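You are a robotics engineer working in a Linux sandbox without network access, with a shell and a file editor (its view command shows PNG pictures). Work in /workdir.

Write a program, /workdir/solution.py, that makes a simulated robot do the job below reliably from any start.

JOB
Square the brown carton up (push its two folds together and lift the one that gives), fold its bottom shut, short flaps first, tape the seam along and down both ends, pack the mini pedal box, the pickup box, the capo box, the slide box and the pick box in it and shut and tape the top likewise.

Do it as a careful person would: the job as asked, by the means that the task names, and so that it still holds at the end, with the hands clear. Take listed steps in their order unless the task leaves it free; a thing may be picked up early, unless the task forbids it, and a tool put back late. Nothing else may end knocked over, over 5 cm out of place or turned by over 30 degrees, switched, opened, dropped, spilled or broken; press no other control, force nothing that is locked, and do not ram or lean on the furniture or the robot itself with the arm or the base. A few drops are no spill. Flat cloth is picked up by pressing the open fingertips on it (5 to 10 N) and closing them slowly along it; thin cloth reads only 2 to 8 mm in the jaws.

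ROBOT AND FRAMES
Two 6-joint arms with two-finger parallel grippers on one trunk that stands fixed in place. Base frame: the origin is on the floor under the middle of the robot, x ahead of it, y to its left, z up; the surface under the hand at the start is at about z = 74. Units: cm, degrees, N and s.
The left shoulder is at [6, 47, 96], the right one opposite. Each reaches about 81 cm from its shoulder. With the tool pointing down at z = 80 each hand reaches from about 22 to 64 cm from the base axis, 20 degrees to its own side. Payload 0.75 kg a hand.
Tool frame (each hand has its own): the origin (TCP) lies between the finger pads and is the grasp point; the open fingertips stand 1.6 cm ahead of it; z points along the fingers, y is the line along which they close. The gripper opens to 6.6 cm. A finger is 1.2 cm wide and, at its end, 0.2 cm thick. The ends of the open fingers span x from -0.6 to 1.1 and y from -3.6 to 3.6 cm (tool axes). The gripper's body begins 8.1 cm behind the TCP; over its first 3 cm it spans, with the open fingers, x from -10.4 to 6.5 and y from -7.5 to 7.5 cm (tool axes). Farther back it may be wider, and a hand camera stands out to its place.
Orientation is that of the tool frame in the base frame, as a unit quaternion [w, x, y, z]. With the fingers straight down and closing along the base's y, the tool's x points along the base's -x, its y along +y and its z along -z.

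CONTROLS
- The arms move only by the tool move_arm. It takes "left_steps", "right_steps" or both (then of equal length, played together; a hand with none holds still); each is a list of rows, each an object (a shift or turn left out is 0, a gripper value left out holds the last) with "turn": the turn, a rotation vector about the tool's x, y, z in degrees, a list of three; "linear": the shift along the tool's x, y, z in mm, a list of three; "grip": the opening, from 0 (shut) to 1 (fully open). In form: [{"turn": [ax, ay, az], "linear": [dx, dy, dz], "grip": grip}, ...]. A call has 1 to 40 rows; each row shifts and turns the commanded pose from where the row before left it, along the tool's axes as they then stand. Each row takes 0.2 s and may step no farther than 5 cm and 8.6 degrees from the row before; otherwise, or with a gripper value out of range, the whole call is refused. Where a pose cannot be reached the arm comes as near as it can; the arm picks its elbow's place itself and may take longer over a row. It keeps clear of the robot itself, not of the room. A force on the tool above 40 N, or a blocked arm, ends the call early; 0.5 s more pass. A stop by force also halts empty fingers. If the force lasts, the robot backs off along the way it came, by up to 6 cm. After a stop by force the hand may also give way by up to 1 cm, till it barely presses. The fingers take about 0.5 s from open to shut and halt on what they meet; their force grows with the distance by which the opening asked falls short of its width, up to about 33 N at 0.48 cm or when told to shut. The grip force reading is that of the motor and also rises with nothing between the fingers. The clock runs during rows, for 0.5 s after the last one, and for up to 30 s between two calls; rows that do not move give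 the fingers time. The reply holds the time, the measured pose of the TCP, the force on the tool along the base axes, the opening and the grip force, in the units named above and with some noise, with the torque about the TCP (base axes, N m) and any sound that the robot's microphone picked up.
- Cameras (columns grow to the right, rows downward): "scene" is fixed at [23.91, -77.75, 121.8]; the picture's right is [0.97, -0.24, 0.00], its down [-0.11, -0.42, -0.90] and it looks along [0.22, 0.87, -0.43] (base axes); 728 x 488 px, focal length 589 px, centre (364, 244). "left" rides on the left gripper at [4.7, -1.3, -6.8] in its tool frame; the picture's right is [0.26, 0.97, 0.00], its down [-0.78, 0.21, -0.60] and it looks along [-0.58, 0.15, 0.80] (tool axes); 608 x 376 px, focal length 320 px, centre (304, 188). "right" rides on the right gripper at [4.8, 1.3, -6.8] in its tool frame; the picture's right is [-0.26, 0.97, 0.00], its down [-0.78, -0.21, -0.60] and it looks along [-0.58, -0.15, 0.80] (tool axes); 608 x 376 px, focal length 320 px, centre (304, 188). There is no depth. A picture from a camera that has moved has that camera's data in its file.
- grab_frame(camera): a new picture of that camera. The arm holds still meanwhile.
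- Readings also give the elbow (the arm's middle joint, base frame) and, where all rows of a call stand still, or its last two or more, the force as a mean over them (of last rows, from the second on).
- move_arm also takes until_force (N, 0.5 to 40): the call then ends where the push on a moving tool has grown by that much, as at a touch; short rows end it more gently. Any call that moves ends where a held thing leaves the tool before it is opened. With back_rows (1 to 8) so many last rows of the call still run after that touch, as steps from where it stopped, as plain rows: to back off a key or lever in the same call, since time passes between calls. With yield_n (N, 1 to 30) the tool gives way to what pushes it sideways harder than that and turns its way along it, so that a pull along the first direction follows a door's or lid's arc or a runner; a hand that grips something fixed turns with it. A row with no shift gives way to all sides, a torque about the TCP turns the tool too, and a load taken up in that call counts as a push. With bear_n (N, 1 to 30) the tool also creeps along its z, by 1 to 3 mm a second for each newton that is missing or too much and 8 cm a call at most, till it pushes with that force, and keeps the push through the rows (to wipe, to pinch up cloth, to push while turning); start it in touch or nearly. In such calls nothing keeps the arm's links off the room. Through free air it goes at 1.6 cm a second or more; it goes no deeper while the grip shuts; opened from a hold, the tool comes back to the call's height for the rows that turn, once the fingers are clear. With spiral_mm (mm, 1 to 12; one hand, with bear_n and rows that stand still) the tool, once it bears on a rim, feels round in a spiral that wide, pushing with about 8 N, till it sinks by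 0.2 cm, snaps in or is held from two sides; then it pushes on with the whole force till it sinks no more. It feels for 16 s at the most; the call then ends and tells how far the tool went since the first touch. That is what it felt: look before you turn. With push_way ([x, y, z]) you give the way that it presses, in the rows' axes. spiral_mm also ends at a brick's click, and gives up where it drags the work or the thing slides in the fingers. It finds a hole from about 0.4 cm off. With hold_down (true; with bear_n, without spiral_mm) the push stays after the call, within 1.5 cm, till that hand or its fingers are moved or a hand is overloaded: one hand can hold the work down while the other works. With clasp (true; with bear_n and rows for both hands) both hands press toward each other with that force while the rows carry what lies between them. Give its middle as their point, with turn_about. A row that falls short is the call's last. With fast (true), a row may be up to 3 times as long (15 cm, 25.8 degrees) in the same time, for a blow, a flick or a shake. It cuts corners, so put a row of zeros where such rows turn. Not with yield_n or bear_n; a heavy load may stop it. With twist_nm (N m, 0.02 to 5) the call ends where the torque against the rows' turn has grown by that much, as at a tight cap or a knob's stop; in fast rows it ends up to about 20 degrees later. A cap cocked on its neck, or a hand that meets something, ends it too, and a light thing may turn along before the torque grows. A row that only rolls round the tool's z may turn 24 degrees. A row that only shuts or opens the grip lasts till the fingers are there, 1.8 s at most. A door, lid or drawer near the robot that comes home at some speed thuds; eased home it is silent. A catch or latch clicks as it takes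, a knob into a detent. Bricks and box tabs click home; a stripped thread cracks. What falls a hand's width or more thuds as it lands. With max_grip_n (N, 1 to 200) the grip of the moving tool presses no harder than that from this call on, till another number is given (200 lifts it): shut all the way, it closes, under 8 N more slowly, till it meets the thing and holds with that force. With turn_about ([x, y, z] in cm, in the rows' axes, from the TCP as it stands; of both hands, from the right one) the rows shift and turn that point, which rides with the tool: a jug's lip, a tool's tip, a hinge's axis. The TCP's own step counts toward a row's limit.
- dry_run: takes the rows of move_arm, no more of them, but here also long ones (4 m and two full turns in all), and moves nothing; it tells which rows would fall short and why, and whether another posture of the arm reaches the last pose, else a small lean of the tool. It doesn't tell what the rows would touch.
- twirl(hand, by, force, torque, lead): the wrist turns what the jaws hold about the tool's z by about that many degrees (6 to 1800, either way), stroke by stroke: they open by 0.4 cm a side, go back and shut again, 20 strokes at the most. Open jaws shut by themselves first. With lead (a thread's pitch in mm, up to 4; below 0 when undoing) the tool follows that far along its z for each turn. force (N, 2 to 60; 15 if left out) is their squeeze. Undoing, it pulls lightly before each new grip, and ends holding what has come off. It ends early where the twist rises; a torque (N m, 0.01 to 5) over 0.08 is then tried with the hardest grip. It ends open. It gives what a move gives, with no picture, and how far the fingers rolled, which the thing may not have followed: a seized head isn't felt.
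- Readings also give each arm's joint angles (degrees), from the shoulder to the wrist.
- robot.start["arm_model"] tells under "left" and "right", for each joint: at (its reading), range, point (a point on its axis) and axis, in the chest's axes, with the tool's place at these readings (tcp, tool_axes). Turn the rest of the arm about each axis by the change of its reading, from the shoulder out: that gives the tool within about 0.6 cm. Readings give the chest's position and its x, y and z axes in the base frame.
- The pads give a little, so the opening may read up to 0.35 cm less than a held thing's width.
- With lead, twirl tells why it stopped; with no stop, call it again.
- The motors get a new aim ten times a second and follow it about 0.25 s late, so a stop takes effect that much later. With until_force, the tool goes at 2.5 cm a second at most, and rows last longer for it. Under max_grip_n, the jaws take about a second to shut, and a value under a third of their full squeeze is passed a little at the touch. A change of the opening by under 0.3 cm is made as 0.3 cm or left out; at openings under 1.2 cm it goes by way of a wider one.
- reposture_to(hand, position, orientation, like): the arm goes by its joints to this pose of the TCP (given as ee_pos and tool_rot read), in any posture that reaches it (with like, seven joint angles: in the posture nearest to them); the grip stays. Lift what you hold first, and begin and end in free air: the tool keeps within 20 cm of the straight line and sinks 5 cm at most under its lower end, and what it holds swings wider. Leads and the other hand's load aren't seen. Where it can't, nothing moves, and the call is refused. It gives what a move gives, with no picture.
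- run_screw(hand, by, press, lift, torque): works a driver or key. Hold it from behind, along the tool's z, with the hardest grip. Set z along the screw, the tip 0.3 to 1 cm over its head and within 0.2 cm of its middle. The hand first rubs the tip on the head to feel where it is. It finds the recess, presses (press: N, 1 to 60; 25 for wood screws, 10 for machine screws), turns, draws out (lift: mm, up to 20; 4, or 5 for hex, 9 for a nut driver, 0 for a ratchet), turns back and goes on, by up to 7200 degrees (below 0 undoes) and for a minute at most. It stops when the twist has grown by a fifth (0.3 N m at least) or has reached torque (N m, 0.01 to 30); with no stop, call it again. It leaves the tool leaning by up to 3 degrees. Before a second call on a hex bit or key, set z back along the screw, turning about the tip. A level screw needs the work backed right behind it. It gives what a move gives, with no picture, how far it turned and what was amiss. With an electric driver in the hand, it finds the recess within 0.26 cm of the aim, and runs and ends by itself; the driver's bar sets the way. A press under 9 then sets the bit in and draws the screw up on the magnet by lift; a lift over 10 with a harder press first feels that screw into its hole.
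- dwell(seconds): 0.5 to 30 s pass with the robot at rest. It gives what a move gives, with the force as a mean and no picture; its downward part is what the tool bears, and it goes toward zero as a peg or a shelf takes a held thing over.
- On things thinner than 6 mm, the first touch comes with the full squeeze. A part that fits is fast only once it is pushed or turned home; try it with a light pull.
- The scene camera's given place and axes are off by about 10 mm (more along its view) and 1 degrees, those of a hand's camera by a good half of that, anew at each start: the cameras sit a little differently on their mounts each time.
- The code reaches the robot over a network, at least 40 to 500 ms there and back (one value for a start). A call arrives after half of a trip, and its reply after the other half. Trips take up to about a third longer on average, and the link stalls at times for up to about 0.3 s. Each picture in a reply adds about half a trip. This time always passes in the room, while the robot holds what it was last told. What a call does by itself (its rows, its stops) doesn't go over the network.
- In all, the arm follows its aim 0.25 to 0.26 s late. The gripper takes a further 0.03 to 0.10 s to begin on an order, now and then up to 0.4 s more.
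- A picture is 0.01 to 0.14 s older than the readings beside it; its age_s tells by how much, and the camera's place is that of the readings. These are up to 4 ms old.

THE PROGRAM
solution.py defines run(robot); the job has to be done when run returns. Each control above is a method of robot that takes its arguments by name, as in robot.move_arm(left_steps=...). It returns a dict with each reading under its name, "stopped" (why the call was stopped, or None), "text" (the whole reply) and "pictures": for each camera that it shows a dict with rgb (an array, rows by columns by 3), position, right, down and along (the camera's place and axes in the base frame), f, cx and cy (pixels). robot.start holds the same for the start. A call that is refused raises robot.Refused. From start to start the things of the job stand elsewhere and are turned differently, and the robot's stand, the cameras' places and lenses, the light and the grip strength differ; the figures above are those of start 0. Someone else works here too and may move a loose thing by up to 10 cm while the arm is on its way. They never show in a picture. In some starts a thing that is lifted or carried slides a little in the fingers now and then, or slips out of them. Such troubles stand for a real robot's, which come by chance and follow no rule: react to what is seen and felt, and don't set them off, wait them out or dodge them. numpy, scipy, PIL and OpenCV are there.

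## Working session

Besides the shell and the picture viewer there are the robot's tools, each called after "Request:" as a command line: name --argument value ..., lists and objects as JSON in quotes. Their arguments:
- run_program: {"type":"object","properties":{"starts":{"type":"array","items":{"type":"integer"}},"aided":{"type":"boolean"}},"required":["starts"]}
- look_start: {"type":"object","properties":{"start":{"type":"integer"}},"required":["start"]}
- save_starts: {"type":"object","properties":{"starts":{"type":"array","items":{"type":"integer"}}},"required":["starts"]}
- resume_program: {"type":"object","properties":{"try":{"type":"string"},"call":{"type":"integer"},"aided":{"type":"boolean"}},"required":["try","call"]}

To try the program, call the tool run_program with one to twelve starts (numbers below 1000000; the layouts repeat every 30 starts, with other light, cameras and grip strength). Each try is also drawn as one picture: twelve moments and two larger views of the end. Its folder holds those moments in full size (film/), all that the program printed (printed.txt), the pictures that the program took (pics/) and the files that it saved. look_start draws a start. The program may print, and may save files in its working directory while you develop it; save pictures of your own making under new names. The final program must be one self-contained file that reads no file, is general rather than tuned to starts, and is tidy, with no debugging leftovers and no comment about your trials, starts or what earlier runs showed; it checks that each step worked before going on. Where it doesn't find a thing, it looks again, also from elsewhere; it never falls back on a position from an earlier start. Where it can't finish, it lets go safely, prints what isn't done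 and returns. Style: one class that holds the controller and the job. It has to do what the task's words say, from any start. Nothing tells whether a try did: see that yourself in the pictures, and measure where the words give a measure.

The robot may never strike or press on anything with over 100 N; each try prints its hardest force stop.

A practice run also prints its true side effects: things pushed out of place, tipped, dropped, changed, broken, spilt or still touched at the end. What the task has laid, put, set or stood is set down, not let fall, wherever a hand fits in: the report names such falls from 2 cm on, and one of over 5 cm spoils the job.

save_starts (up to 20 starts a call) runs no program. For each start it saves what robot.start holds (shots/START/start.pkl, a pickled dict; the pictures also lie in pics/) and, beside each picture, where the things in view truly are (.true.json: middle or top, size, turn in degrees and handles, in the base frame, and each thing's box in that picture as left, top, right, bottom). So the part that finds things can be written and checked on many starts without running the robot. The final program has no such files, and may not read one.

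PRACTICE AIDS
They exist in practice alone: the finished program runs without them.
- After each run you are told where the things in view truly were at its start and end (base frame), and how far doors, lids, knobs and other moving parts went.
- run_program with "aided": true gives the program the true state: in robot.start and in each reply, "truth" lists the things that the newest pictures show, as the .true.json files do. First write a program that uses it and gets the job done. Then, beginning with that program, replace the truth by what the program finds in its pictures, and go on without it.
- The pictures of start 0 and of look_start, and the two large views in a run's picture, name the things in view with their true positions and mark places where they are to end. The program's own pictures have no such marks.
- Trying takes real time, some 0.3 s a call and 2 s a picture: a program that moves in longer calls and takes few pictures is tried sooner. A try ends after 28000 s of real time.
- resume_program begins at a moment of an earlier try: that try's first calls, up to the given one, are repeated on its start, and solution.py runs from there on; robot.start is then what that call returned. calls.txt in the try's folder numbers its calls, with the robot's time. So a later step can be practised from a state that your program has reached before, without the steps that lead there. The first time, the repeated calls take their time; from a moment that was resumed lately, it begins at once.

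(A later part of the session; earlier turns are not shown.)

View /workdir/tmp/s.png

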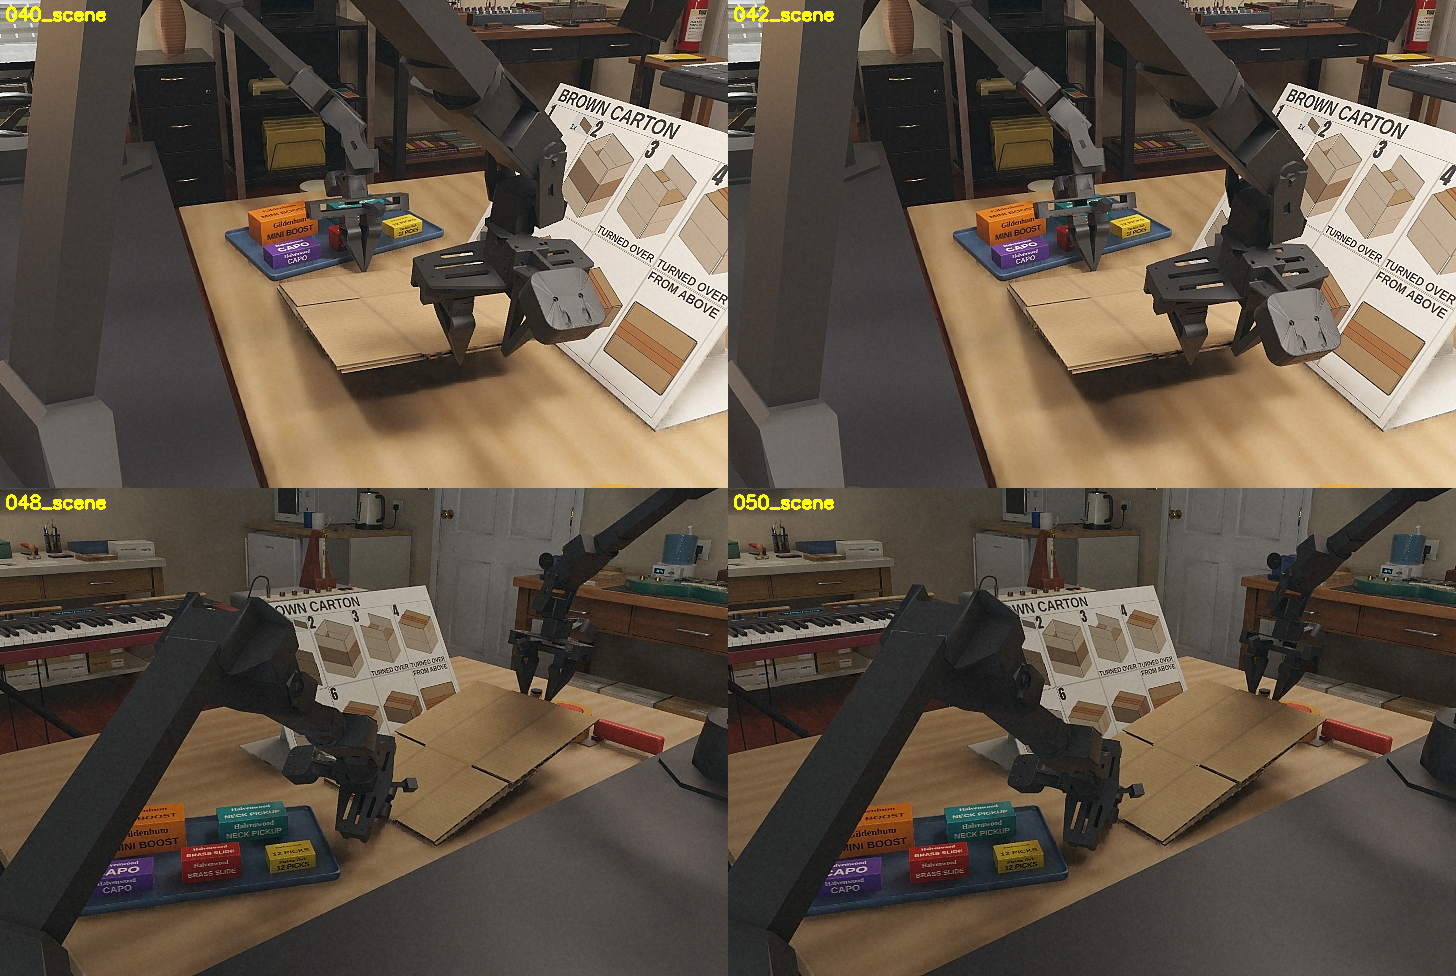

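```bash
cd /workdir; ls; wc -l src/*.py dev/*.py
```

```text
__pycache__
dev
dv.sh
last.sh
mk.sh
pics
runs
shots
solution.py
src
start0
tmp
   269 src/a_geom.py
    88 src/b_things.py
   203 src/c_vision.py
   294 src/d_control.py
    51 src/e_look.py
   345 src/f_job.py
    77 dev/ba.py
   115 dev/base.py
     2 dev/cal0.py
   137 dev/dev2.py
    21 dev/e1.py
    19 dev/e10.py
    16 dev/e11.py
    21 dev/e12.py
    24 dev/e13.py
    15 dev/e14.py
     4 dev/e15.py
    20 dev/e16.py
    19 dev/e17.py
    15 dev/e18.py
    23 dev/e19.py
    11 dev/e2.py
    15 dev/e20.py
    18 dev/e21.py
    16 dev/e22.py
    18 dev/e23.py
     7 dev/e24.py
    10 dev/e25.py
     7 dev/e26.py
    11 dev/e27.py
    43 dev/e28.py
    30 dev/e29.py
    19 dev/e3.py
    12 dev/e4.py
    10 dev/e5.py
    11 dev/e6.py
    11 dev/e7.py
    17 dev/e8.py
    20 dev/e9.py
   108 dev/h.py
    80 dev/harness.py
    20 dev/kin.py
    27 dev/layouts.py
    55 dev/mock.py
   142 dev/old_control.py
   163 dev/old_geom.py
    15 dev/s1.py
    16 dev/s2.py
    43 dev/truth.py
     3 dev/x1.py
  2736 total
```

```bash
cd /workdir; cat src/a_geom.py src/b_things.py
```

```text
"""Squares a flat carton, tapes its bottom, packs five boxes in it and tapes it shut.

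Units are cm, degrees, N and s. A frame is a 4 x 4 matrix, given in the base frame unless
said otherwise. Most functions take stacks of frames, so that many candidate motions can
be judged at once. A solid is a list of blocks, each a frame with its three half sizes.
"""
import itertools
import re
from functools import partial
from types import SimpleNamespace

import cv2
import numpy as np
from scipy.optimize import minimize
from scipy.spatial.transform import Rotation

HANDS = ('left', 'right')
OTHER = {'left': 'right', 'right': 'left'}
TABLE = 74.0


class Trouble(Exception):
    """A step could not be planned, or did not work."""


# ---------------------------------------------------------------- geometry

def vec(*values):
    return np.array(values, float)


def norm(v):
    return np.linalg.norm(v, axis=-1)


def unit(v):
    return v / norm(v)[..., None]


def sin(degrees):
    return np.sin(np.radians(degrees))


def cos(degrees):
    return np.cos(np.radians(degrees))


def atan(y, x):
    return np.degrees(np.arctan2(y, x))


def wrap(degrees, period=360):
    return (degrees + period / 2) % period - period / 2


def grid(*ranges):
    """All combinations of the values, as columns that broadcast against a row of waypoints."""
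    return [values.reshape(-1, 1).astype(float) for values in np.meshgrid(*ranges, indexing='ij')]


def shift(x=0.0, y=0.0, z=0.0):
    offset = np.stack(np.broadcast_arrays(x, y, z), -1)
    frame = np.zeros(offset.shape[:-1] + (4, 4)) + np.eye(4)
    frame[..., :3, 3] = offset
    return frame


def turn(axis, degrees):
    i, j = {'x': (1, 2), 'y': (2, 0), 'z': (0, 1)}[axis]
    frame = np.zeros(np.shape(degrees) + (4, 4)) + np.eye(4)
    frame[..., i, i] = frame[..., j, j] = cos(degrees)
    frame[..., j, i] = sin(degrees)
    frame[..., i, j] = -frame[..., j, i]
    return frame


def stand(x, y, z, yaw):
    return shift(x, y, z) @ turn('z', yaw)


def lean(toward, degrees):
    """A tool that points down and leans its tips along the bearing `toward`.

    Its jaws close across that bearing, and its camera is on the low side.
    """
    return turn('z', toward) @ turn('y', 180 - np.asarray(degrees))


def origin(frame):
    return frame[..., :3, 3]


def yaw_of(frame):
    return atan(frame[..., 1, 0], frame[..., 0, 0])


def invert(frame):
    back = np.zeros_like(frame)
    back[..., :3, :3] = np.swapaxes(frame[..., :3, :3], -1, -2)
    back[..., :3, 3:] = -back[..., :3, :3] @ frame[..., :3, 3:]
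    back[..., 3, 3] = 1
    return back


def apply(frame, points):
    return points @ np.swapaxes(frame[..., :3, :3], -1, -2) + frame[..., None, :3, 3]


def step_frame(step):
    """The frame of a shift and a rotation vector, six numbers in all."""
    frame = shift(*step[:3])
    frame[:3, :3] = Rotation.from_rotvec(step[3:], degrees=True).as_matrix()
    return frame


def step_between(a, b):
    """The shift and the rotation vector from a to b, in the axes of a."""
    change = invert(a) @ b
    return np.r_[origin(change), Rotation.from_matrix(change[:3, :3]).as_rotvec(degrees=True)]


def part_way(path, share):
    """The frame at a share of the way along a path."""
    leg = min(int(share * (len(path) - 1)), len(path) - 2)
    return path[leg] @ step_frame(step_between(path[leg], path[leg + 1]) * (share * (len(path) - 1) - leg))


def ramp(*values, count=5):
    """Evenly spaced values from each of the given ones to the next."""
    return np.interp(np.arange((len(values) - 1) * count + 1) / count, np.arange(len(values)), values)


def join(*paths):
    """Paths, or stacks of candidate paths, one after the other."""
    paths = [path if path.ndim > 2 else path[None] for path in paths]
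    stack = np.broadcast_shapes(*[path.shape[:-3] for path in paths])
    return np.concatenate([np.broadcast_to(path, stack + path.shape[-3:]) for path in paths], -3)


def block(frame, *size):
    return frame, vec(*size) / 2


def moved(frame, solid):
    return [(frame @ part, half) for part, half in solid]


def distance(points, solid):
    """How far the points are from a solid; below zero inside it."""
    nearest = np.full(points.shape[:-1], 99.0)
    for frame, half in solid:
        out = np.abs(apply(invert(frame), points)) - half
        x, y, z = out[..., 0], out[..., 1], out[..., 2]
        gap = np.sqrt(np.maximum(x, 0) ** 2 + np.maximum(y, 0) ** 2 + np.maximum(z, 0) ** 2)
        nearest = np.minimum(nearest, gap + np.minimum(np.maximum(np.maximum(x, y), z), 0))
    return nearest


def outline(solid, spacing=2.5):
    """Points along the edges of a solid."""
    points = []
    for frame, half in solid:
        shares = np.array(list(itertools.product(*[np.linspace(-1, 1, int(2 * h / spacing) + 2) for h in half])))
        points.append(apply(frame, shares[(np.abs(shares) == 1).sum(1) >= 2] * half))
    return np.vstack(points)


# ---------------------------------------------------------------- the arms

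SHOULDER = {'left': vec(6, 47, 96), 'right': vec(6, -47, 96)}
JOINT_SIGN = {'left': vec(-1, 1, 1, -1, 1, -1), 'right': np.ones(6)}
UPPER_ARM, FOREARM, HAND = vec(5.95, 0, 30), 30.0, 19.97
# The wrist is kept bent one way, so that no move runs through its singular posture.
JOINT_LOW = vec(-174, -103, 3, -174, 6, -174.5)
JOINT_HIGH = vec(174, 69, 177, 174, 122, 174.5)
# How far each joint trails its aim through friction, and how far it sags.
FRICTION = vec(0.12, 0.85, 0.45, 0.15, 0.35, 0.3)
SAG = vec(0, 0.2, 0.3, 0, 0, 0)
OPEN = 6.6
# The tool's frame, seen from the middle of the fingertips.
TIPS = shift(-0.25, 0, -1.6)
PLATFORM = [block(shift(-1.5, 0, 64.8), 40, 200, 40)]

# Balls (x, y, z, radius) that fill a finger, from its face outward, and the rest of the left hand.
FINGER_BALLS = np.array(
    [(x, y, z, r) for xs, y, z, r in [((-0.2, 0.7), 0.15, 1.35, 0.25), ((-0.4, 0.75), 0.38, 0.5, 0.4),
                                      ((-0.65, 0.85), 0.67, -0.6, 0.65), ((-0.95, 0.95), 1.0, -2, 0.95),
                                      ((-1.7, 0, 1.3), 1.35, -4.2, 1.3), ((-1, 1), 1.4, -6.4, 1.35)] for x in xs])
PALM_BALLS = np.array(
    [(x, y, -9.2, 1.25) for x in (-1.8, 1.4) for y in np.linspace(-6.4, 6.4, 8)]
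    + [(x, y, z, r) for x, z, r in [(-1.2, -11.7, 2.2), (-5.3, -12.4, 1.2), (-8, -12.2, 1.6), (-10.2, -11.3, 1.6)]
       for y in (-1, 1)]
    + [(4.9, -1.9, -8.6, 1.4), (4.9, -0.7, -8.6, 1.4)] + [(0, 0, z, 3.8) for z in (-15.5, -18, -20)])


def arm_frames(hand, q):
    """The frames of the elbow and of the tool at these joint angles."""
    q = np.moveaxis(q, -1, 0)
    elbow = stand(*SHOULDER[hand], q[0]) @ turn('y', q[1]) @ shift(*UPPER_ARM) @ turn('y', q[2])
    return elbow, elbow @ stand(0, 0, FOREARM, q[3]) @ turn('y', q[4]) @ stand(0, 0, HAND, q[5])


def forward(hand, q):
    return arm_frames(hand, q)[1]


def wrist_of(tool):
    return origin(tool) - tool[..., :3, 2] * HAND


def inverse(hand, tool):
    """The joint angles for a frame of the tool; those of a stretched arm where it is out of reach."""
    x, y, z = np.moveaxis(wrist_of(tool) - SHOULDER[hand], -1, 0)
    out, upper, crank = np.hypot(x, y), norm(UPPER_ARM), atan(UPPER_ARM[0], UPPER_ARM[2])
    bend = np.degrees(np.arccos(np.clip((out ** 2 + z ** 2 - upper ** 2 - FOREARM ** 2) / (2 * upper * FOREARM), -1, 1)))
    base, lift = atan(y, x), atan(out, z) - atan(FOREARM * sin(bend), upper + FOREARM * cos(bend)) - crank
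    m = turn('y', -lift - bend - crank) @ turn('z', -base) @ tool
    return np.stack([base, lift, bend + crank, atan(m[..., 1, 2], m[..., 0, 2]),
                     atan(np.hypot(m[..., 0, 2], m[..., 1, 2]), m[..., 2, 2]), atan(m[..., 2, 1], -m[..., 2, 0])], -1)


def slack(hand, paths):
    """How far paths stay from the limits of the arm, in cm; five degrees count as one."""
    q = inverse(hand, paths)
    limits = np.minimum(q - JOINT_LOW, JOINT_HIGH - q).min(-1) / 5
    reach = 60.4 - norm(wrist_of(paths) - SHOULDER[hand])
    jumps = np.abs(np.diff(q, axis=-2)).max((-1, -2), initial=0) > 150
    # The housing on the back of the hand can meet the forearm.
    toward_arm = -0.76 * sin(q[..., 4]) * cos(q[..., 5]) - 0.65 * cos(q[..., 4])
    housing = 13.4 * np.sqrt(1 - np.clip(toward_arm, 0, 1) ** 2) - 6
    return np.minimum(np.minimum(limits, reach), housing).min(-1) - 20 * jumps


def hand_balls(hand, opening):
    """The balls of a hand in the tool's frame. Those of the fingertips come first."""
    finger = FINGER_BALLS + vec(0, opening / 2, 0, 0)
    fingers = np.stack([finger, finger * vec(1, -1, 1, 1)], 1).reshape(-1, 4)
    return np.vstack([fingers, PALM_BALLS * vec(1, 1 if hand == 'left' else -1, 1, 1)])


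def arm_balls(hand, q, balls):
    """The centres and radii of the balls of a hand, and of more balls along its arm."""
    elbow, tool = arm_frames(hand, q)
    elbow, shares = origin(elbow)[..., None, :], np.linspace(0, 1, 7)[:-1, None]
    links = [elbow + (end - elbow) * shares for end in (wrist_of(tool)[..., None, :], SHOULDER[hand])]
    return np.concatenate([apply(tool, balls[:, :3])] + links, -2), np.r_[balls[:, 3], [3.8] * 6, [4.5] * 6]


def read_tool(hand, reading):
    w, x, y, z = reading[hand + '_tool_rot']
    frame = shift(*reading[hand + '_ee_pos'])
    frame[:3, :3] = Rotation.from_quat([x, y, z, w]).as_matrix()
    return frame


def read_joints(hand, reading):
    return vec(*reading[hand + '_joint angles'])[[0, 1, 3, 4, 5, 6]] * JOINT_SIGN[hand]


def read_camera(picture):
    u, _, vt = np.linalg.svd(np.column_stack([picture['right'], picture['down'], picture['along']]))
    frame = shift(*picture['position'])
    frame[:3, :3] = u @ vt
    return frame


# Where each arm waits, clear of the work.
REST = {hand: inverse(hand, shift(34, 38 * side, 108) @ lean(0, 0)) for hand, side in zip(HANDS, (1, -1))}


# ---------------------------------------------------------------- the things

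# Each box's size, its colour, and its spot in the carton: along, across and above the floor.
BOXES = {
    'pickup box': SimpleNamespace(size=vec(9.2, 4.6, 3.2), colour=(175, 22, 0.3), spot=(6.4, 0, 0)),
    'slide box': SimpleNamespace(size=vec(7, 3.2, 3.2), colour=(3, 10, 0.52), spot=(-6, -3.4, 0)),
    'pick box': SimpleNamespace(size=vec(5.8, 3.6, 2), colour=(50, 9, 0.58), spot=(-6, 4, 0)),
    'mini pedal box': SimpleNamespace(size=vec(10.2, 5.2, 4.4), colour=(24, 10, 0.66), spot=(0, 0, 0)),
    'capo box': SimpleNamespace(size=vec(8, 3.8, 2.4), colour=(277, 25, 0.24), spot=(0, 0, 4.4))}
TRAY_FLOOR = TABLE + 0.4
TRAY = [block(shift(0, 0, 0.2), 32, 19, 0.4)] + [
    part for side in (1, -1) for part in (block(shift(15.7 * side, 0, 0.6), 0.6, 19, 1.2),
                                          block(shift(0, 9.2 * side, 0.6), 32, 0.6, 1.2))]
# The leaflet, from the middle of its foot: the sheet that leans back, and the space under it.
LEAFLET = [block(turn('y', -53) @ shift(16.5, 0, -4), 34, 43, 8), block(shift(14, 0, 5), 12, 43, 10)]

# The tape gun lies on its side: x runs from the handle to the roller, and the roll is on the side of y.
GUN_MIDDLE = TABLE + 2.9
GUN_HANDLE = [block(shift(-9, -1.6, 0), 12.8, 2.2, 3.2)]
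GUN_HEAD = [block(stand(3.4, 0.9, 0, yaw), 10.6, 4.4, 5.8) for yaw in (0, 45, 90, 135)] + [
    block(shift(11.5, -3.8, 0), 7.2, 4.8, 5.8)]
ROLLER, ROLLER_RADIUS = shift(14, -5.05, 0), 1.2
# Lifted by its handle, the gun turns in the fingers till the handle meets the hand.
GUN_DROOP = 59

# The carton's frame lies in the middle of its tube, with x along the long walls and z toward the
# upper flaps. The walls count counterclockwise from the long one on the side of -y.
CARD, FLAP = 0.36, 8.1
HALF_LENGTH, HALF_WIDTH = 11.0, 8.0
HINGE_HEIGHT = (5.05, 4.7, 5.05, 4.7)
ON_FLAPS, ON_BOTTOM = TABLE + 5.05 + FLAP, TABLE + 5.05 + CARD / 2
# The roller's way over the carton, in outline: along the seam, above it, and the gun's pitch.
SEAM = vec(17, 10, 5, -4, -12, -12, -15, -18), vec(-5, 0, 1, 1, 1, -5.5, -4.5, 5), vec(102, 102, 92, 65, 35, 30, 65, 65)


def gun_grip(slant, skew=0):
    """The tool's frame on the gun's handle."""
    return shift(-5, -1.6, 0.3) @ lean(skew, slant) @ turn('z', 180)


def seam_tools(carton_frame, gun_in_hand, along, above, pitch):
    """The tool's frames that bring the roller to places along the seam, reckoned from the shut flaps' face."""
    roller = carton_frame @ shift(along, 0, HINGE_HEIGHT[0] + CARD / 2 + above) @ turn('y', pitch) @ turn('x', 90)
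    return roller @ invert(ROLLER) @ invert(gun_in_hand)


def new_carton(frame, shear=90.0, upper=(0, 0, 0, 0), lower=(0, 0, 0, 0)):
    """A carton whose walls meet at the angle `shear`, with its flaps folded in by the given angles."""
    return SimpleNamespace(frame=frame, shear=shear, upper=list(upper), lower=list(lower))


def changed(thing, **changes):
    return SimpleNamespace(**{**vars(thing), **changes})


def lying_carton(ground, shear):
    """The carton on its front wall, whose middle is the origin of `ground`."""
    return new_carton(ground @ turn('x', 90) @ shift(HALF_WIDTH * cos(shear), CARD + HALF_WIDTH * sin(shear)), shear)


def ground_of(carton):
    return carton.frame @ invert(lying_carton(np.eye(4), carton.shear).frame)


def wall_frame(carton, k):
    """The middle of a wall, with y pointing inward."""
    across = shift(HALF_LENGTH) @ turn('z', carton.shear) if k % 2 else shift(
        -HALF_WIDTH * cos(carton.shear), -HALF_WIDTH * sin(carton.shear))
    return carton.frame @ turn('z', 180 * (k // 2)) @ across @ shift(0, -CARD / 2)


def flap_frame(carton, k, angle, lower=False):
    """The hinge of a flap, with z along the flap and y to its inner side."""
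    return wall_frame(carton, k) @ turn('y', 180 * lower) @ shift(0, 0, HINGE_HEIGHT[k]) @ turn('x', -np.asarray(angle))


def carton_solid(carton, without=()):
    """The walls and the flaps, but for the upper flaps that are named."""
    solid = []
    for k in range(4):
        width = 2 * (HALF_WIDTH if k % 2 else HALF_LENGTH)
        solid.append(block(wall_frame(carton, k), width, CARD, 2 * HINGE_HEIGHT[k]))
        for lower, angle in ((False, carton.upper[k]), (True, carton.lower[k])):
            if lower or k not in without:
                solid.append(block(flap_frame(carton, k, angle, lower) @ shift(0, 0, FLAP / 2), width - 0.6, CARD, FLAP))
    return solid
```

```bash
cd /workdir; cat src/d_control.py src/e_look.py
```

```text
# The balls of a hand that may touch the work, and the clearance beyond which more is of no use.
TIP_BALLS, AMPLE = 16, 2.0
SHORTLIST = 16


def Move(pose, choices, course, opening, cost=0.0):
    """What a hand is to do: pose(*choices, *course) gives a path of tool frames for each choice."""
    return SimpleNamespace(pose=pose, choices=choices, course=course, opening=opening, cost=cost)


class CartonPacker:
    """The controller of the two arms, and the job."""

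    def __init__(self, robot):
        self.robot = robot
        self.reading = robot.start
        self.errors = {hand: np.zeros(12) for hand in HANDS}
        self.mount = {hand: invert(read_tool(hand, robot.start)) @ read_camera(robot.start['pictures'][hand])
                      for hand in HANDS}
        self.command = {hand: read_tool(hand, robot.start) for hand in HANDS}
        self.aim = {hand: self.joints(hand) for hand in HANDS}
        self.drive = {hand: np.zeros(6) for hand in HANDS}
        self.opening = {hand: OPEN for hand in HANDS}
        self.load = {hand: None for hand in HANDS}
        self.carton = self.gun = self.tray = self.leaflet = self.table = None
        self.boxes = {}

    # ------------------------------------------------------------ the controller

    def joints(self, hand):
        """The true joint angles, from the last reading."""
        coarse, fine = read_joints(hand, self.reading), inverse(hand, read_tool(hand, self.reading))
        return (fine if np.abs(fine - coarse).max() < 0.3 else coarse) + self.errors[hand][:6]

    def tool(self, hand):
        return forward(hand, self.joints(hand))

    def aimed(self, hand):
        return forward(hand, self.aim[hand])

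    def width(self, hand):
        return self.reading[hand + '_grip_width']

    def command_for(self, hand, q, drive):
        """The frame to command so that the soft joints come to rest at q."""
        return forward(hand, q - self.errors[hand][:6] + drive * FRICTION - SAG)

    def rows(self, hand, track):
        """Rows of move_arm along a track of joint angles, each with the state that it leads to."""
        command, q, drive = self.command[hand], self.aim[hand], self.drive[hand]
        for goal in track:
            drive, q = np.clip(drive + (goal - q) / 0.15, -1, 1), goal
            step = step_between(command, self.command_for(hand, q, drive))
            step[:3] *= min(1, 4.95 / (norm(step[:3]) + 1e-9))
            step[3:] *= min(1, 8.5 / (norm(step[3:]) + 1e-9))
            command = command @ step_frame(step)
            yield {'linear': (step[:3] * 10).tolist(), 'turn': step[3:].tolist()}, (command, q, drive)

    def play(self, tracks, openings=None, rest=0, free=False):
        """Runs joint tracks of equal length, and then `rest` rows that stand still.

        After a move through free air the commanded frames are reckoned anew from the readings.
        """
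        openings = dict(openings or {})
        count = max([len(track) for track in tracks.values()], default=0)
        tracks = {hand: list(tracks.get(hand, [self.aim[hand]] * count)) for hand in {*tracks, *openings}}
        for hand, track in tracks.items():
            track += [track[-1] if track else self.aim[hand]] * rest
        self.opening.update(openings)
        done, count = 0, count + rest
        while done < count:
            steps = {hand: list(self.rows(hand, track[done:done + 40])) for hand, track in tracks.items()}
            for hand, opening in openings.items():
                steps[hand][0][0]['grip'] = min(1.0, opening / OPEN)
            openings = {}
            self.reading = self.robot.move_arm(**{hand + '_steps': [row for row, _ in steps[hand]] for hand in steps})
            stop, played = self.reading['stopped'], min(40, count - done)
            row = re.search(r'row (\d+)', stop or '')
            played = max(1, min(played, int(row.group(1)))) if row else played
            for hand in steps:
                self.command[hand], self.aim[hand], self.drive[hand] = steps[hand][played - 1][1]
            done += played
            if stop:
                self.command = {hand: read_tool(hand, self.reading) for hand in HANDS}
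                if 'left the tool' in stop and all(self.load[hand] is None or self.width(hand) > 0.15 for hand in HANDS):
                    count += 1
                    for track in tracks.values():
                        track.append(track[-1])
                    continue
            elif 'out of reach' in self.reading['text']:
                stop = 'a hand fell short of its aim'
                self.command.update({hand: read_tool(hand, self.reading) for hand in tracks})
            if stop:
                for hand in HANDS:
                    self.aim[hand], self.drive[hand] = self.joints(hand), np.zeros(6)
                raise Trouble(stop)
        if free:
            for hand in tracks:
                self.command[hand] = self.command_for(hand, self.joints(hand), self.drive[hand])

    def follow(self, paths, step=1.2, swing=6.0, **options):
        """Takes the tools together through their waypoints, at most `step` cm and `swing` degrees a row."""
        paths = {hand: join(self.aimed(hand), path) for hand, path in paths.items()}
        stations, shares = np.linspace(0, 1, max(len(path) for path in paths.values())), []
        for start, end in zip(stations, stations[1:]):
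            legs = [step_between(part_way(path, start), part_way(path, end)) for path in paths.values()]
            count = int(max(max(norm(leg[:3]) / step, norm(leg[3:]) / swing) for leg in legs) + 0.999) or 1
            shares += list(np.linspace(start, end, count + 1)[1:])
        frames = {hand: [part_way(path, share) for share in shares] for hand, path in paths.items()}
        for hand in paths:
            if slack(hand, np.array(frames[hand])) < -0.15:
                raise Trouble(f'the {hand} arm cannot follow its path')
        self.play({hand: inverse(hand, np.array(frames[hand])) for hand in paths}, **options)

    def grip(self, **openings):
        self.play({}, openings, rest=3)

    def wait(self, seconds):
        self.reading = self.robot.dwell(seconds=seconds)

    def picture(self, hand):
        """A new picture of a hand's camera, with the frames of the tool and the camera."""
        picture = self.robot.grab_frame(camera=hand)['pictures'][hand]
        coarse, fine = read_joints(hand, self.reading), inverse(hand, read_camera(picture) @ invert(self.mount[hand]))
        shot = SimpleNamespace(hand=hand, rgb=picture['rgb'], focal=picture['f'], mount=self.mount[hand],
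                               centre=vec(picture['cx'], picture['cy']) - 0.5, opening=self.width(hand),
                               joints=fine if np.abs(fine - coarse).max() < 1 else coarse)
        self.place_shot(shot)
        return shot

    def place_shot(self, shot):
        shot.tool = forward(shot.hand, shot.joints + self.errors[shot.hand][:6])
        shot.camera = camera_frame(shot, self.errors[shot.hand])

    # ------------------------------------------------------------ the planner

    def solids(self):
        """What stands about, by name."""
        solids = {'table': [block(shift(60, 0, TABLE - 10), 200, 300, 20)], 'platform': PLATFORM}
        for name, frame, solid in (('gun', self.gun, GUN_HEAD), ('handle', self.gun, GUN_HANDLE),
                                   ('tray', self.tray, TRAY), ('leaflet', self.leaflet, LEAFLET)):
            if frame is not None:
                solids[name] = moved(frame, solid)
        if self.carton is not None:
            solids['carton'] = carton_solid(self.carton)
        solids.update({name: [block(frame, *BOXES[name].size)] for name, frame in self.boxes.items()})
        return solids

    def around(self, *skip):
        return [part for name, solid in self.solids().items() if name not in skip for part in solid]

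    def balls(self, hand, opening=None):
        """The balls of a hand, with those of what it holds."""
        balls, load = hand_balls(hand, self.opening[hand] if opening is None else opening), self.load[hand]
        return balls if load is None else np.vstack([balls, np.c_[load, np.full(len(load), 0.3)]])

    @staticmethod
    def clearance(hand, q, balls, solids):
        """How far an arm keeps from the solids, and from those that only its fingertips may touch."""
        centres, radii = arm_balls(hand, q, balls)
        low, high = centres.reshape(-1, 3).min(0), centres.reshape(-1, 3).max(0)
        nearest = np.full(q.shape[:-1], 9.0)
        for solid, first in zip(solids, (0, TIP_BALLS)):
            near = [(frame, half) for frame, half in solid
                    if norm(origin(frame) - np.clip(origin(frame), low, high)).min() < norm(half) + 8]
            nearest = np.minimum(nearest, (distance(centres[..., first:, :], near) - radii[first:]).min(-1))
        return nearest

    @staticmethod
    def apart(q, balls):
        """How far the two arms keep from each other, less the room that the robot insists on."""
        (a, radii_a), (b, radii_b) = (arm_balls(hand, q[hand], balls[hand]) for hand in HANDS)
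        squares = (a * a).sum(-1)[..., None] + (b * b).sum(-1)[..., None, :] - 2 * a @ np.swapaxes(b, -1, -2)
        return (np.sqrt(np.maximum(squares, 0)) - radii_a[:, None] - radii_b).min((-1, -2)) - 2

    def judge(self, hand, paths, opening, touch=(), skip=(), cost=0.0, mind_other=True, **instead):
        """A score for each candidate path: its least clearance or slack, up to AMPLE, less its cost.

        The fingertips may touch the solids named in `touch`, those in `skip` do not count, and
        further arguments replace solids by name. Hopeless candidates are not looked at closely.
        """
        solids = {name: solid for name, solid in {**self.solids(), **instead}.items() if name not in skip}
        groups = [[part for name in solids if (name in touch) == touched for part in solids[name]]
                  for touched in (False, True)]
        balls, other = self.balls(hand, opening), OTHER[hand]
        cost = np.ravel(cost) + np.zeros(len(paths))
        bound = np.minimum(slack(hand, paths), AMPLE) - cost
        scores, order = np.minimum(bound, 0) - 9, np.argsort(-bound)
        for batch in np.array_split(order, len(order) * paths.shape[1] // 400 + 1):
            if not len(batch) or bound[batch[0]] < max(np.sort(scores)[-min(SHORTLIST, len(scores))], -3):
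                break
            q = inverse(hand, paths[batch])
            room = self.clearance(hand, q, balls, groups)
            if mind_other:
                room = np.minimum(room, self.apart({hand: q, other: self.aim[other]}, {hand: balls, other: self.balls(other)}))
            scores[batch] = np.minimum(bound[batch], room.min(-1) - cost[batch])
        return scores, cost

    def weigh(self, moves, **options):
        """The best choice for the move of one hand, or for those of both together, and the room that it leaves."""
        ranked, paths = {}, {hand: move.pose(*move.choices, *move.course) for hand, move in moves.items()}
        for hand, move in moves.items():
            scores, costs = self.judge(hand, paths[hand], move.opening, cost=move.cost, mind_other=len(moves) == 1, **options)
            ranked[hand] = [(scores[i], scores[i] + costs[i], i) for i in np.argsort(-scores)[:SHORTLIST]]
        balls = {hand: self.balls(hand, move.opening) for hand, move in moves.items()}
        best = SimpleNamespace(score=-np.inf)
        for entries in itertools.product(*ranked.values()):
            scores, rooms, indices = zip(*entries)
            if sum(scores) > best.score:
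                q = {hand: inverse(hand, paths[hand][i]) for hand, i in zip(moves, indices)}
                gap = self.apart(q, balls).min() if len(moves) == 2 else AMPLE
                score = sum(scores) + 3 * min(gap - 1, 0)
                if score > best.score:
                    best = SimpleNamespace(score=score, room=min(*rooms, gap), poses={
                        hand: partial(move.pose, *[column[i] for column in move.choices])
                        for (hand, move), i in zip(moves.items(), indices)})
        return best

    def plan(self, purpose, *variants, **options):
        """For each hand, the function from points of its course to frames, in the best of the variants."""
        best = max((self.weigh(moves, **options) for moves in variants), key=lambda found: found.score)
        if best.room < 0.1:
            raise Trouble(f'there is no room to {purpose}')
        return best.poses

    @staticmethod
    def joint_track(hand, stations, step=3.6, swing=7.5):
        """Joint angles from station to station, so close that each makes a row."""
        track = []
        for start, goal in zip(stations, stations[1:]):
            tools = forward(hand, start + (goal - start) * np.linspace(0, 1, 9)[:, None])
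            change = invert(tools[:-1]) @ tools[1:]
            turned = np.degrees(np.arccos(np.clip(np.trace(change, axis1=1, axis2=2) / 2 - 1, -1, 1)))
            count = int(max(8 * norm(origin(change)).max() / step, 8 * turned.max() / swing,
                            np.abs(goal - start).max() / 9)) + 1
            track += list(start + (goal - start) * np.arange(1, count + 1)[:, None] / count)
        return np.array(track)

    def route(self, hand, goal, balls, other_q):
        """A clear track to a goal, by way of raised poses where need be, or None."""
        start, solids, other, legs = self.aim[hand], [self.around()], OTHER[hand], {}

        def room(q):
            return np.minimum(self.clearance(hand, q, balls, solids),
                              self.apart({hand: q, other: other_q}, {hand: balls, other: self.balls(other)}))

        def stations(q):
            up, back, inward = grid((0, 7, 15, 26), (0, 8), (0, 12))
            home = unit((SHOULDER[hand] + vec(20, 0, 0) - origin(forward(hand, q))) * vec(1, 1, 0))
            tools = shift(inward * home[0], inward * home[1], up) @ forward(hand, q) @ shift(0, 0, -back)
            return [q] + list(inverse(hand, tools[1:][slack(hand, tools[1:]) > 0])[:, 0])

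        def clear(a, b):
            key = (*a, *b)
            if key not in legs:
                track = self.joint_track(hand, [a, b], 2.0, 5.0)
                places = origin(forward(hand, track))
                need = np.minimum.reduce([np.full(len(track), 2.5)] + [
                    level + norm(places - place) / 6 for level, place in ends])
                legs[key] = (room(track) >= need).all()
            return legs[key]

        ends = [(room(q) - 0.4, origin(forward(hand, q))) for q in (start, goal)]
        ways = [[start, a, b, goal] for a in stations(start) for b in stations(goal)]
        ways += [[start, a, REST[hand], b, goal] for _, a, b, _ in ways]
        for way in sorted(ways, key=lambda way: norm(np.diff(way, axis=0) * vec(2, 2, 1.5, 1, 1, 0.7)).sum()):
            way = [start] + [b for a, b in zip(way, way[1:]) if b is not a]
            if all(clear(a, b) for a, b in zip(way, way[1:])):
                return self.joint_track(hand, way)
        return None

    def travel(self, goals, openings=None, rest=0):
        """Takes the hands through free air to frames or to joint angles, together where they can."""
        goals = {hand: goal if goal.ndim == 1 else inverse(hand, goal) for hand, goal in goals.items()}
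        balls = {hand: self.balls(hand, max(self.opening[hand], (openings or {}).get(hand, 0))) for hand in HANDS}
        for order in itertools.permutations(goals):
            where, tracks = dict(self.aim), {}
            for hand in order:
                tracks[hand] = self.route(hand, goals[hand], balls[hand], where[OTHER[hand]])
                if tracks[hand] is None:
                    break
                where[hand] = goals[hand]
            else:
                count = max(len(track) for track in tracks.values())
                even = {hand: track[np.minimum(np.arange(count), len(track) - 1)] for hand, track in tracks.items()}
                gaps = self.apart({**self.aim, **even}, balls)
                if len(tracks) == 1 or gaps.min() > min(3, gaps[-1] - 0.2):
                    return self.play(even, openings, rest, free=True)
                for hand in order:
                    self.play({hand: tracks[hand]}, openings if hand == order[0] else None, rest, free=True)
                return None
        raise Trouble('there is no clear way for the ' + ' and '.join(goals) + ' hand')


    # ------------------------------------------------------------ looking

    def calibrate(self):
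        """Surveys the table, and finds the errors of the arms' readings from what the pictures have in common."""
        shots = []
        for pair in SURVEY:
            self.travel({hand: vec(*q) for hand, q in zip(HANDS, pair)}, rest=1)
            shots += [self.picture(hand) for hand in HANDS]
        found = [features(shot) for shot in shots]
        for rough, blur in ((True, 20), (False, 2)):
            errors, points, counts = adjust_bundle(shots, self.errors, *feature_tracks(shots, found, rough), blur)
            for hand in HANDS:
                self.aim[hand] = self.aim[hand] + (errors[hand] - self.errors[hand])[:6]
            self.errors = errors
            for shot in shots:
                self.place_shot(shot)
        self.see_table(shots, points)

    def look_at(self, place, hands=HANDS, span=40, slants=(25, 40)):
        """Pictures of a place, from poses near to where the hands are."""
        moves = {}
        for hand in hands:
            def pose(bearing, slant, roll, reach, mount=self.mount[hand]):
                camera = shift(*place) @ lean(bearing, slant) @ turn('z', roll) @ turn('x', -7) @ shift(0, 0, -reach)
                return camera @ invert(mount)

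            choices = grid(range(0, 360, 20), slants, range(0, 360, 30), (span, 1.2 * span))
            way = norm(inverse(hand, pose(*choices)) - self.aim[hand])
            moves[hand] = Move(pose, choices, (), OPEN, way / 200 + choices[3] / span)
        poses = self.plan('look', moves)
        self.travel({hand: poses[hand]()[0] for hand in hands},
                    {hand: OPEN for hand in hands if self.load[hand] is None}, rest=1)
        return [self.picture(hand) for hand in hands]

    def look_at_carton(self):
        self.see_carton(self.look_at(origin(self.carton.frame)))

    def look_at_gun(self):
        self.see_gun(self.look_at(origin(self.gun), ('right',), span=32, slants=(10, 25)))

    def look_at_held_gun(self):
        """Shows the gun to the left camera, to find how it sits in the fingers."""
        def show(x, y, bearing, pitch):
            return stand(x, y, 112, bearing) @ turn('y', pitch) @ turn('x', 90) @ invert(self.gun_in_hand)

        choices = grid((34, 42), (-22, -32), (-60, -40, -20), (70, 90))
        show = self.plan('show the tape gun', {'right': Move(show, choices, (), 2.2)})['right']
        self.travel({'right': show()[0]}, rest=1)
        middle = origin(self.tool('right') @ self.gun_in_hand @ shift(5))
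        self.see_held_gun(self.look_at(middle, ('left',), span=34, slants=(55, 70)))
```

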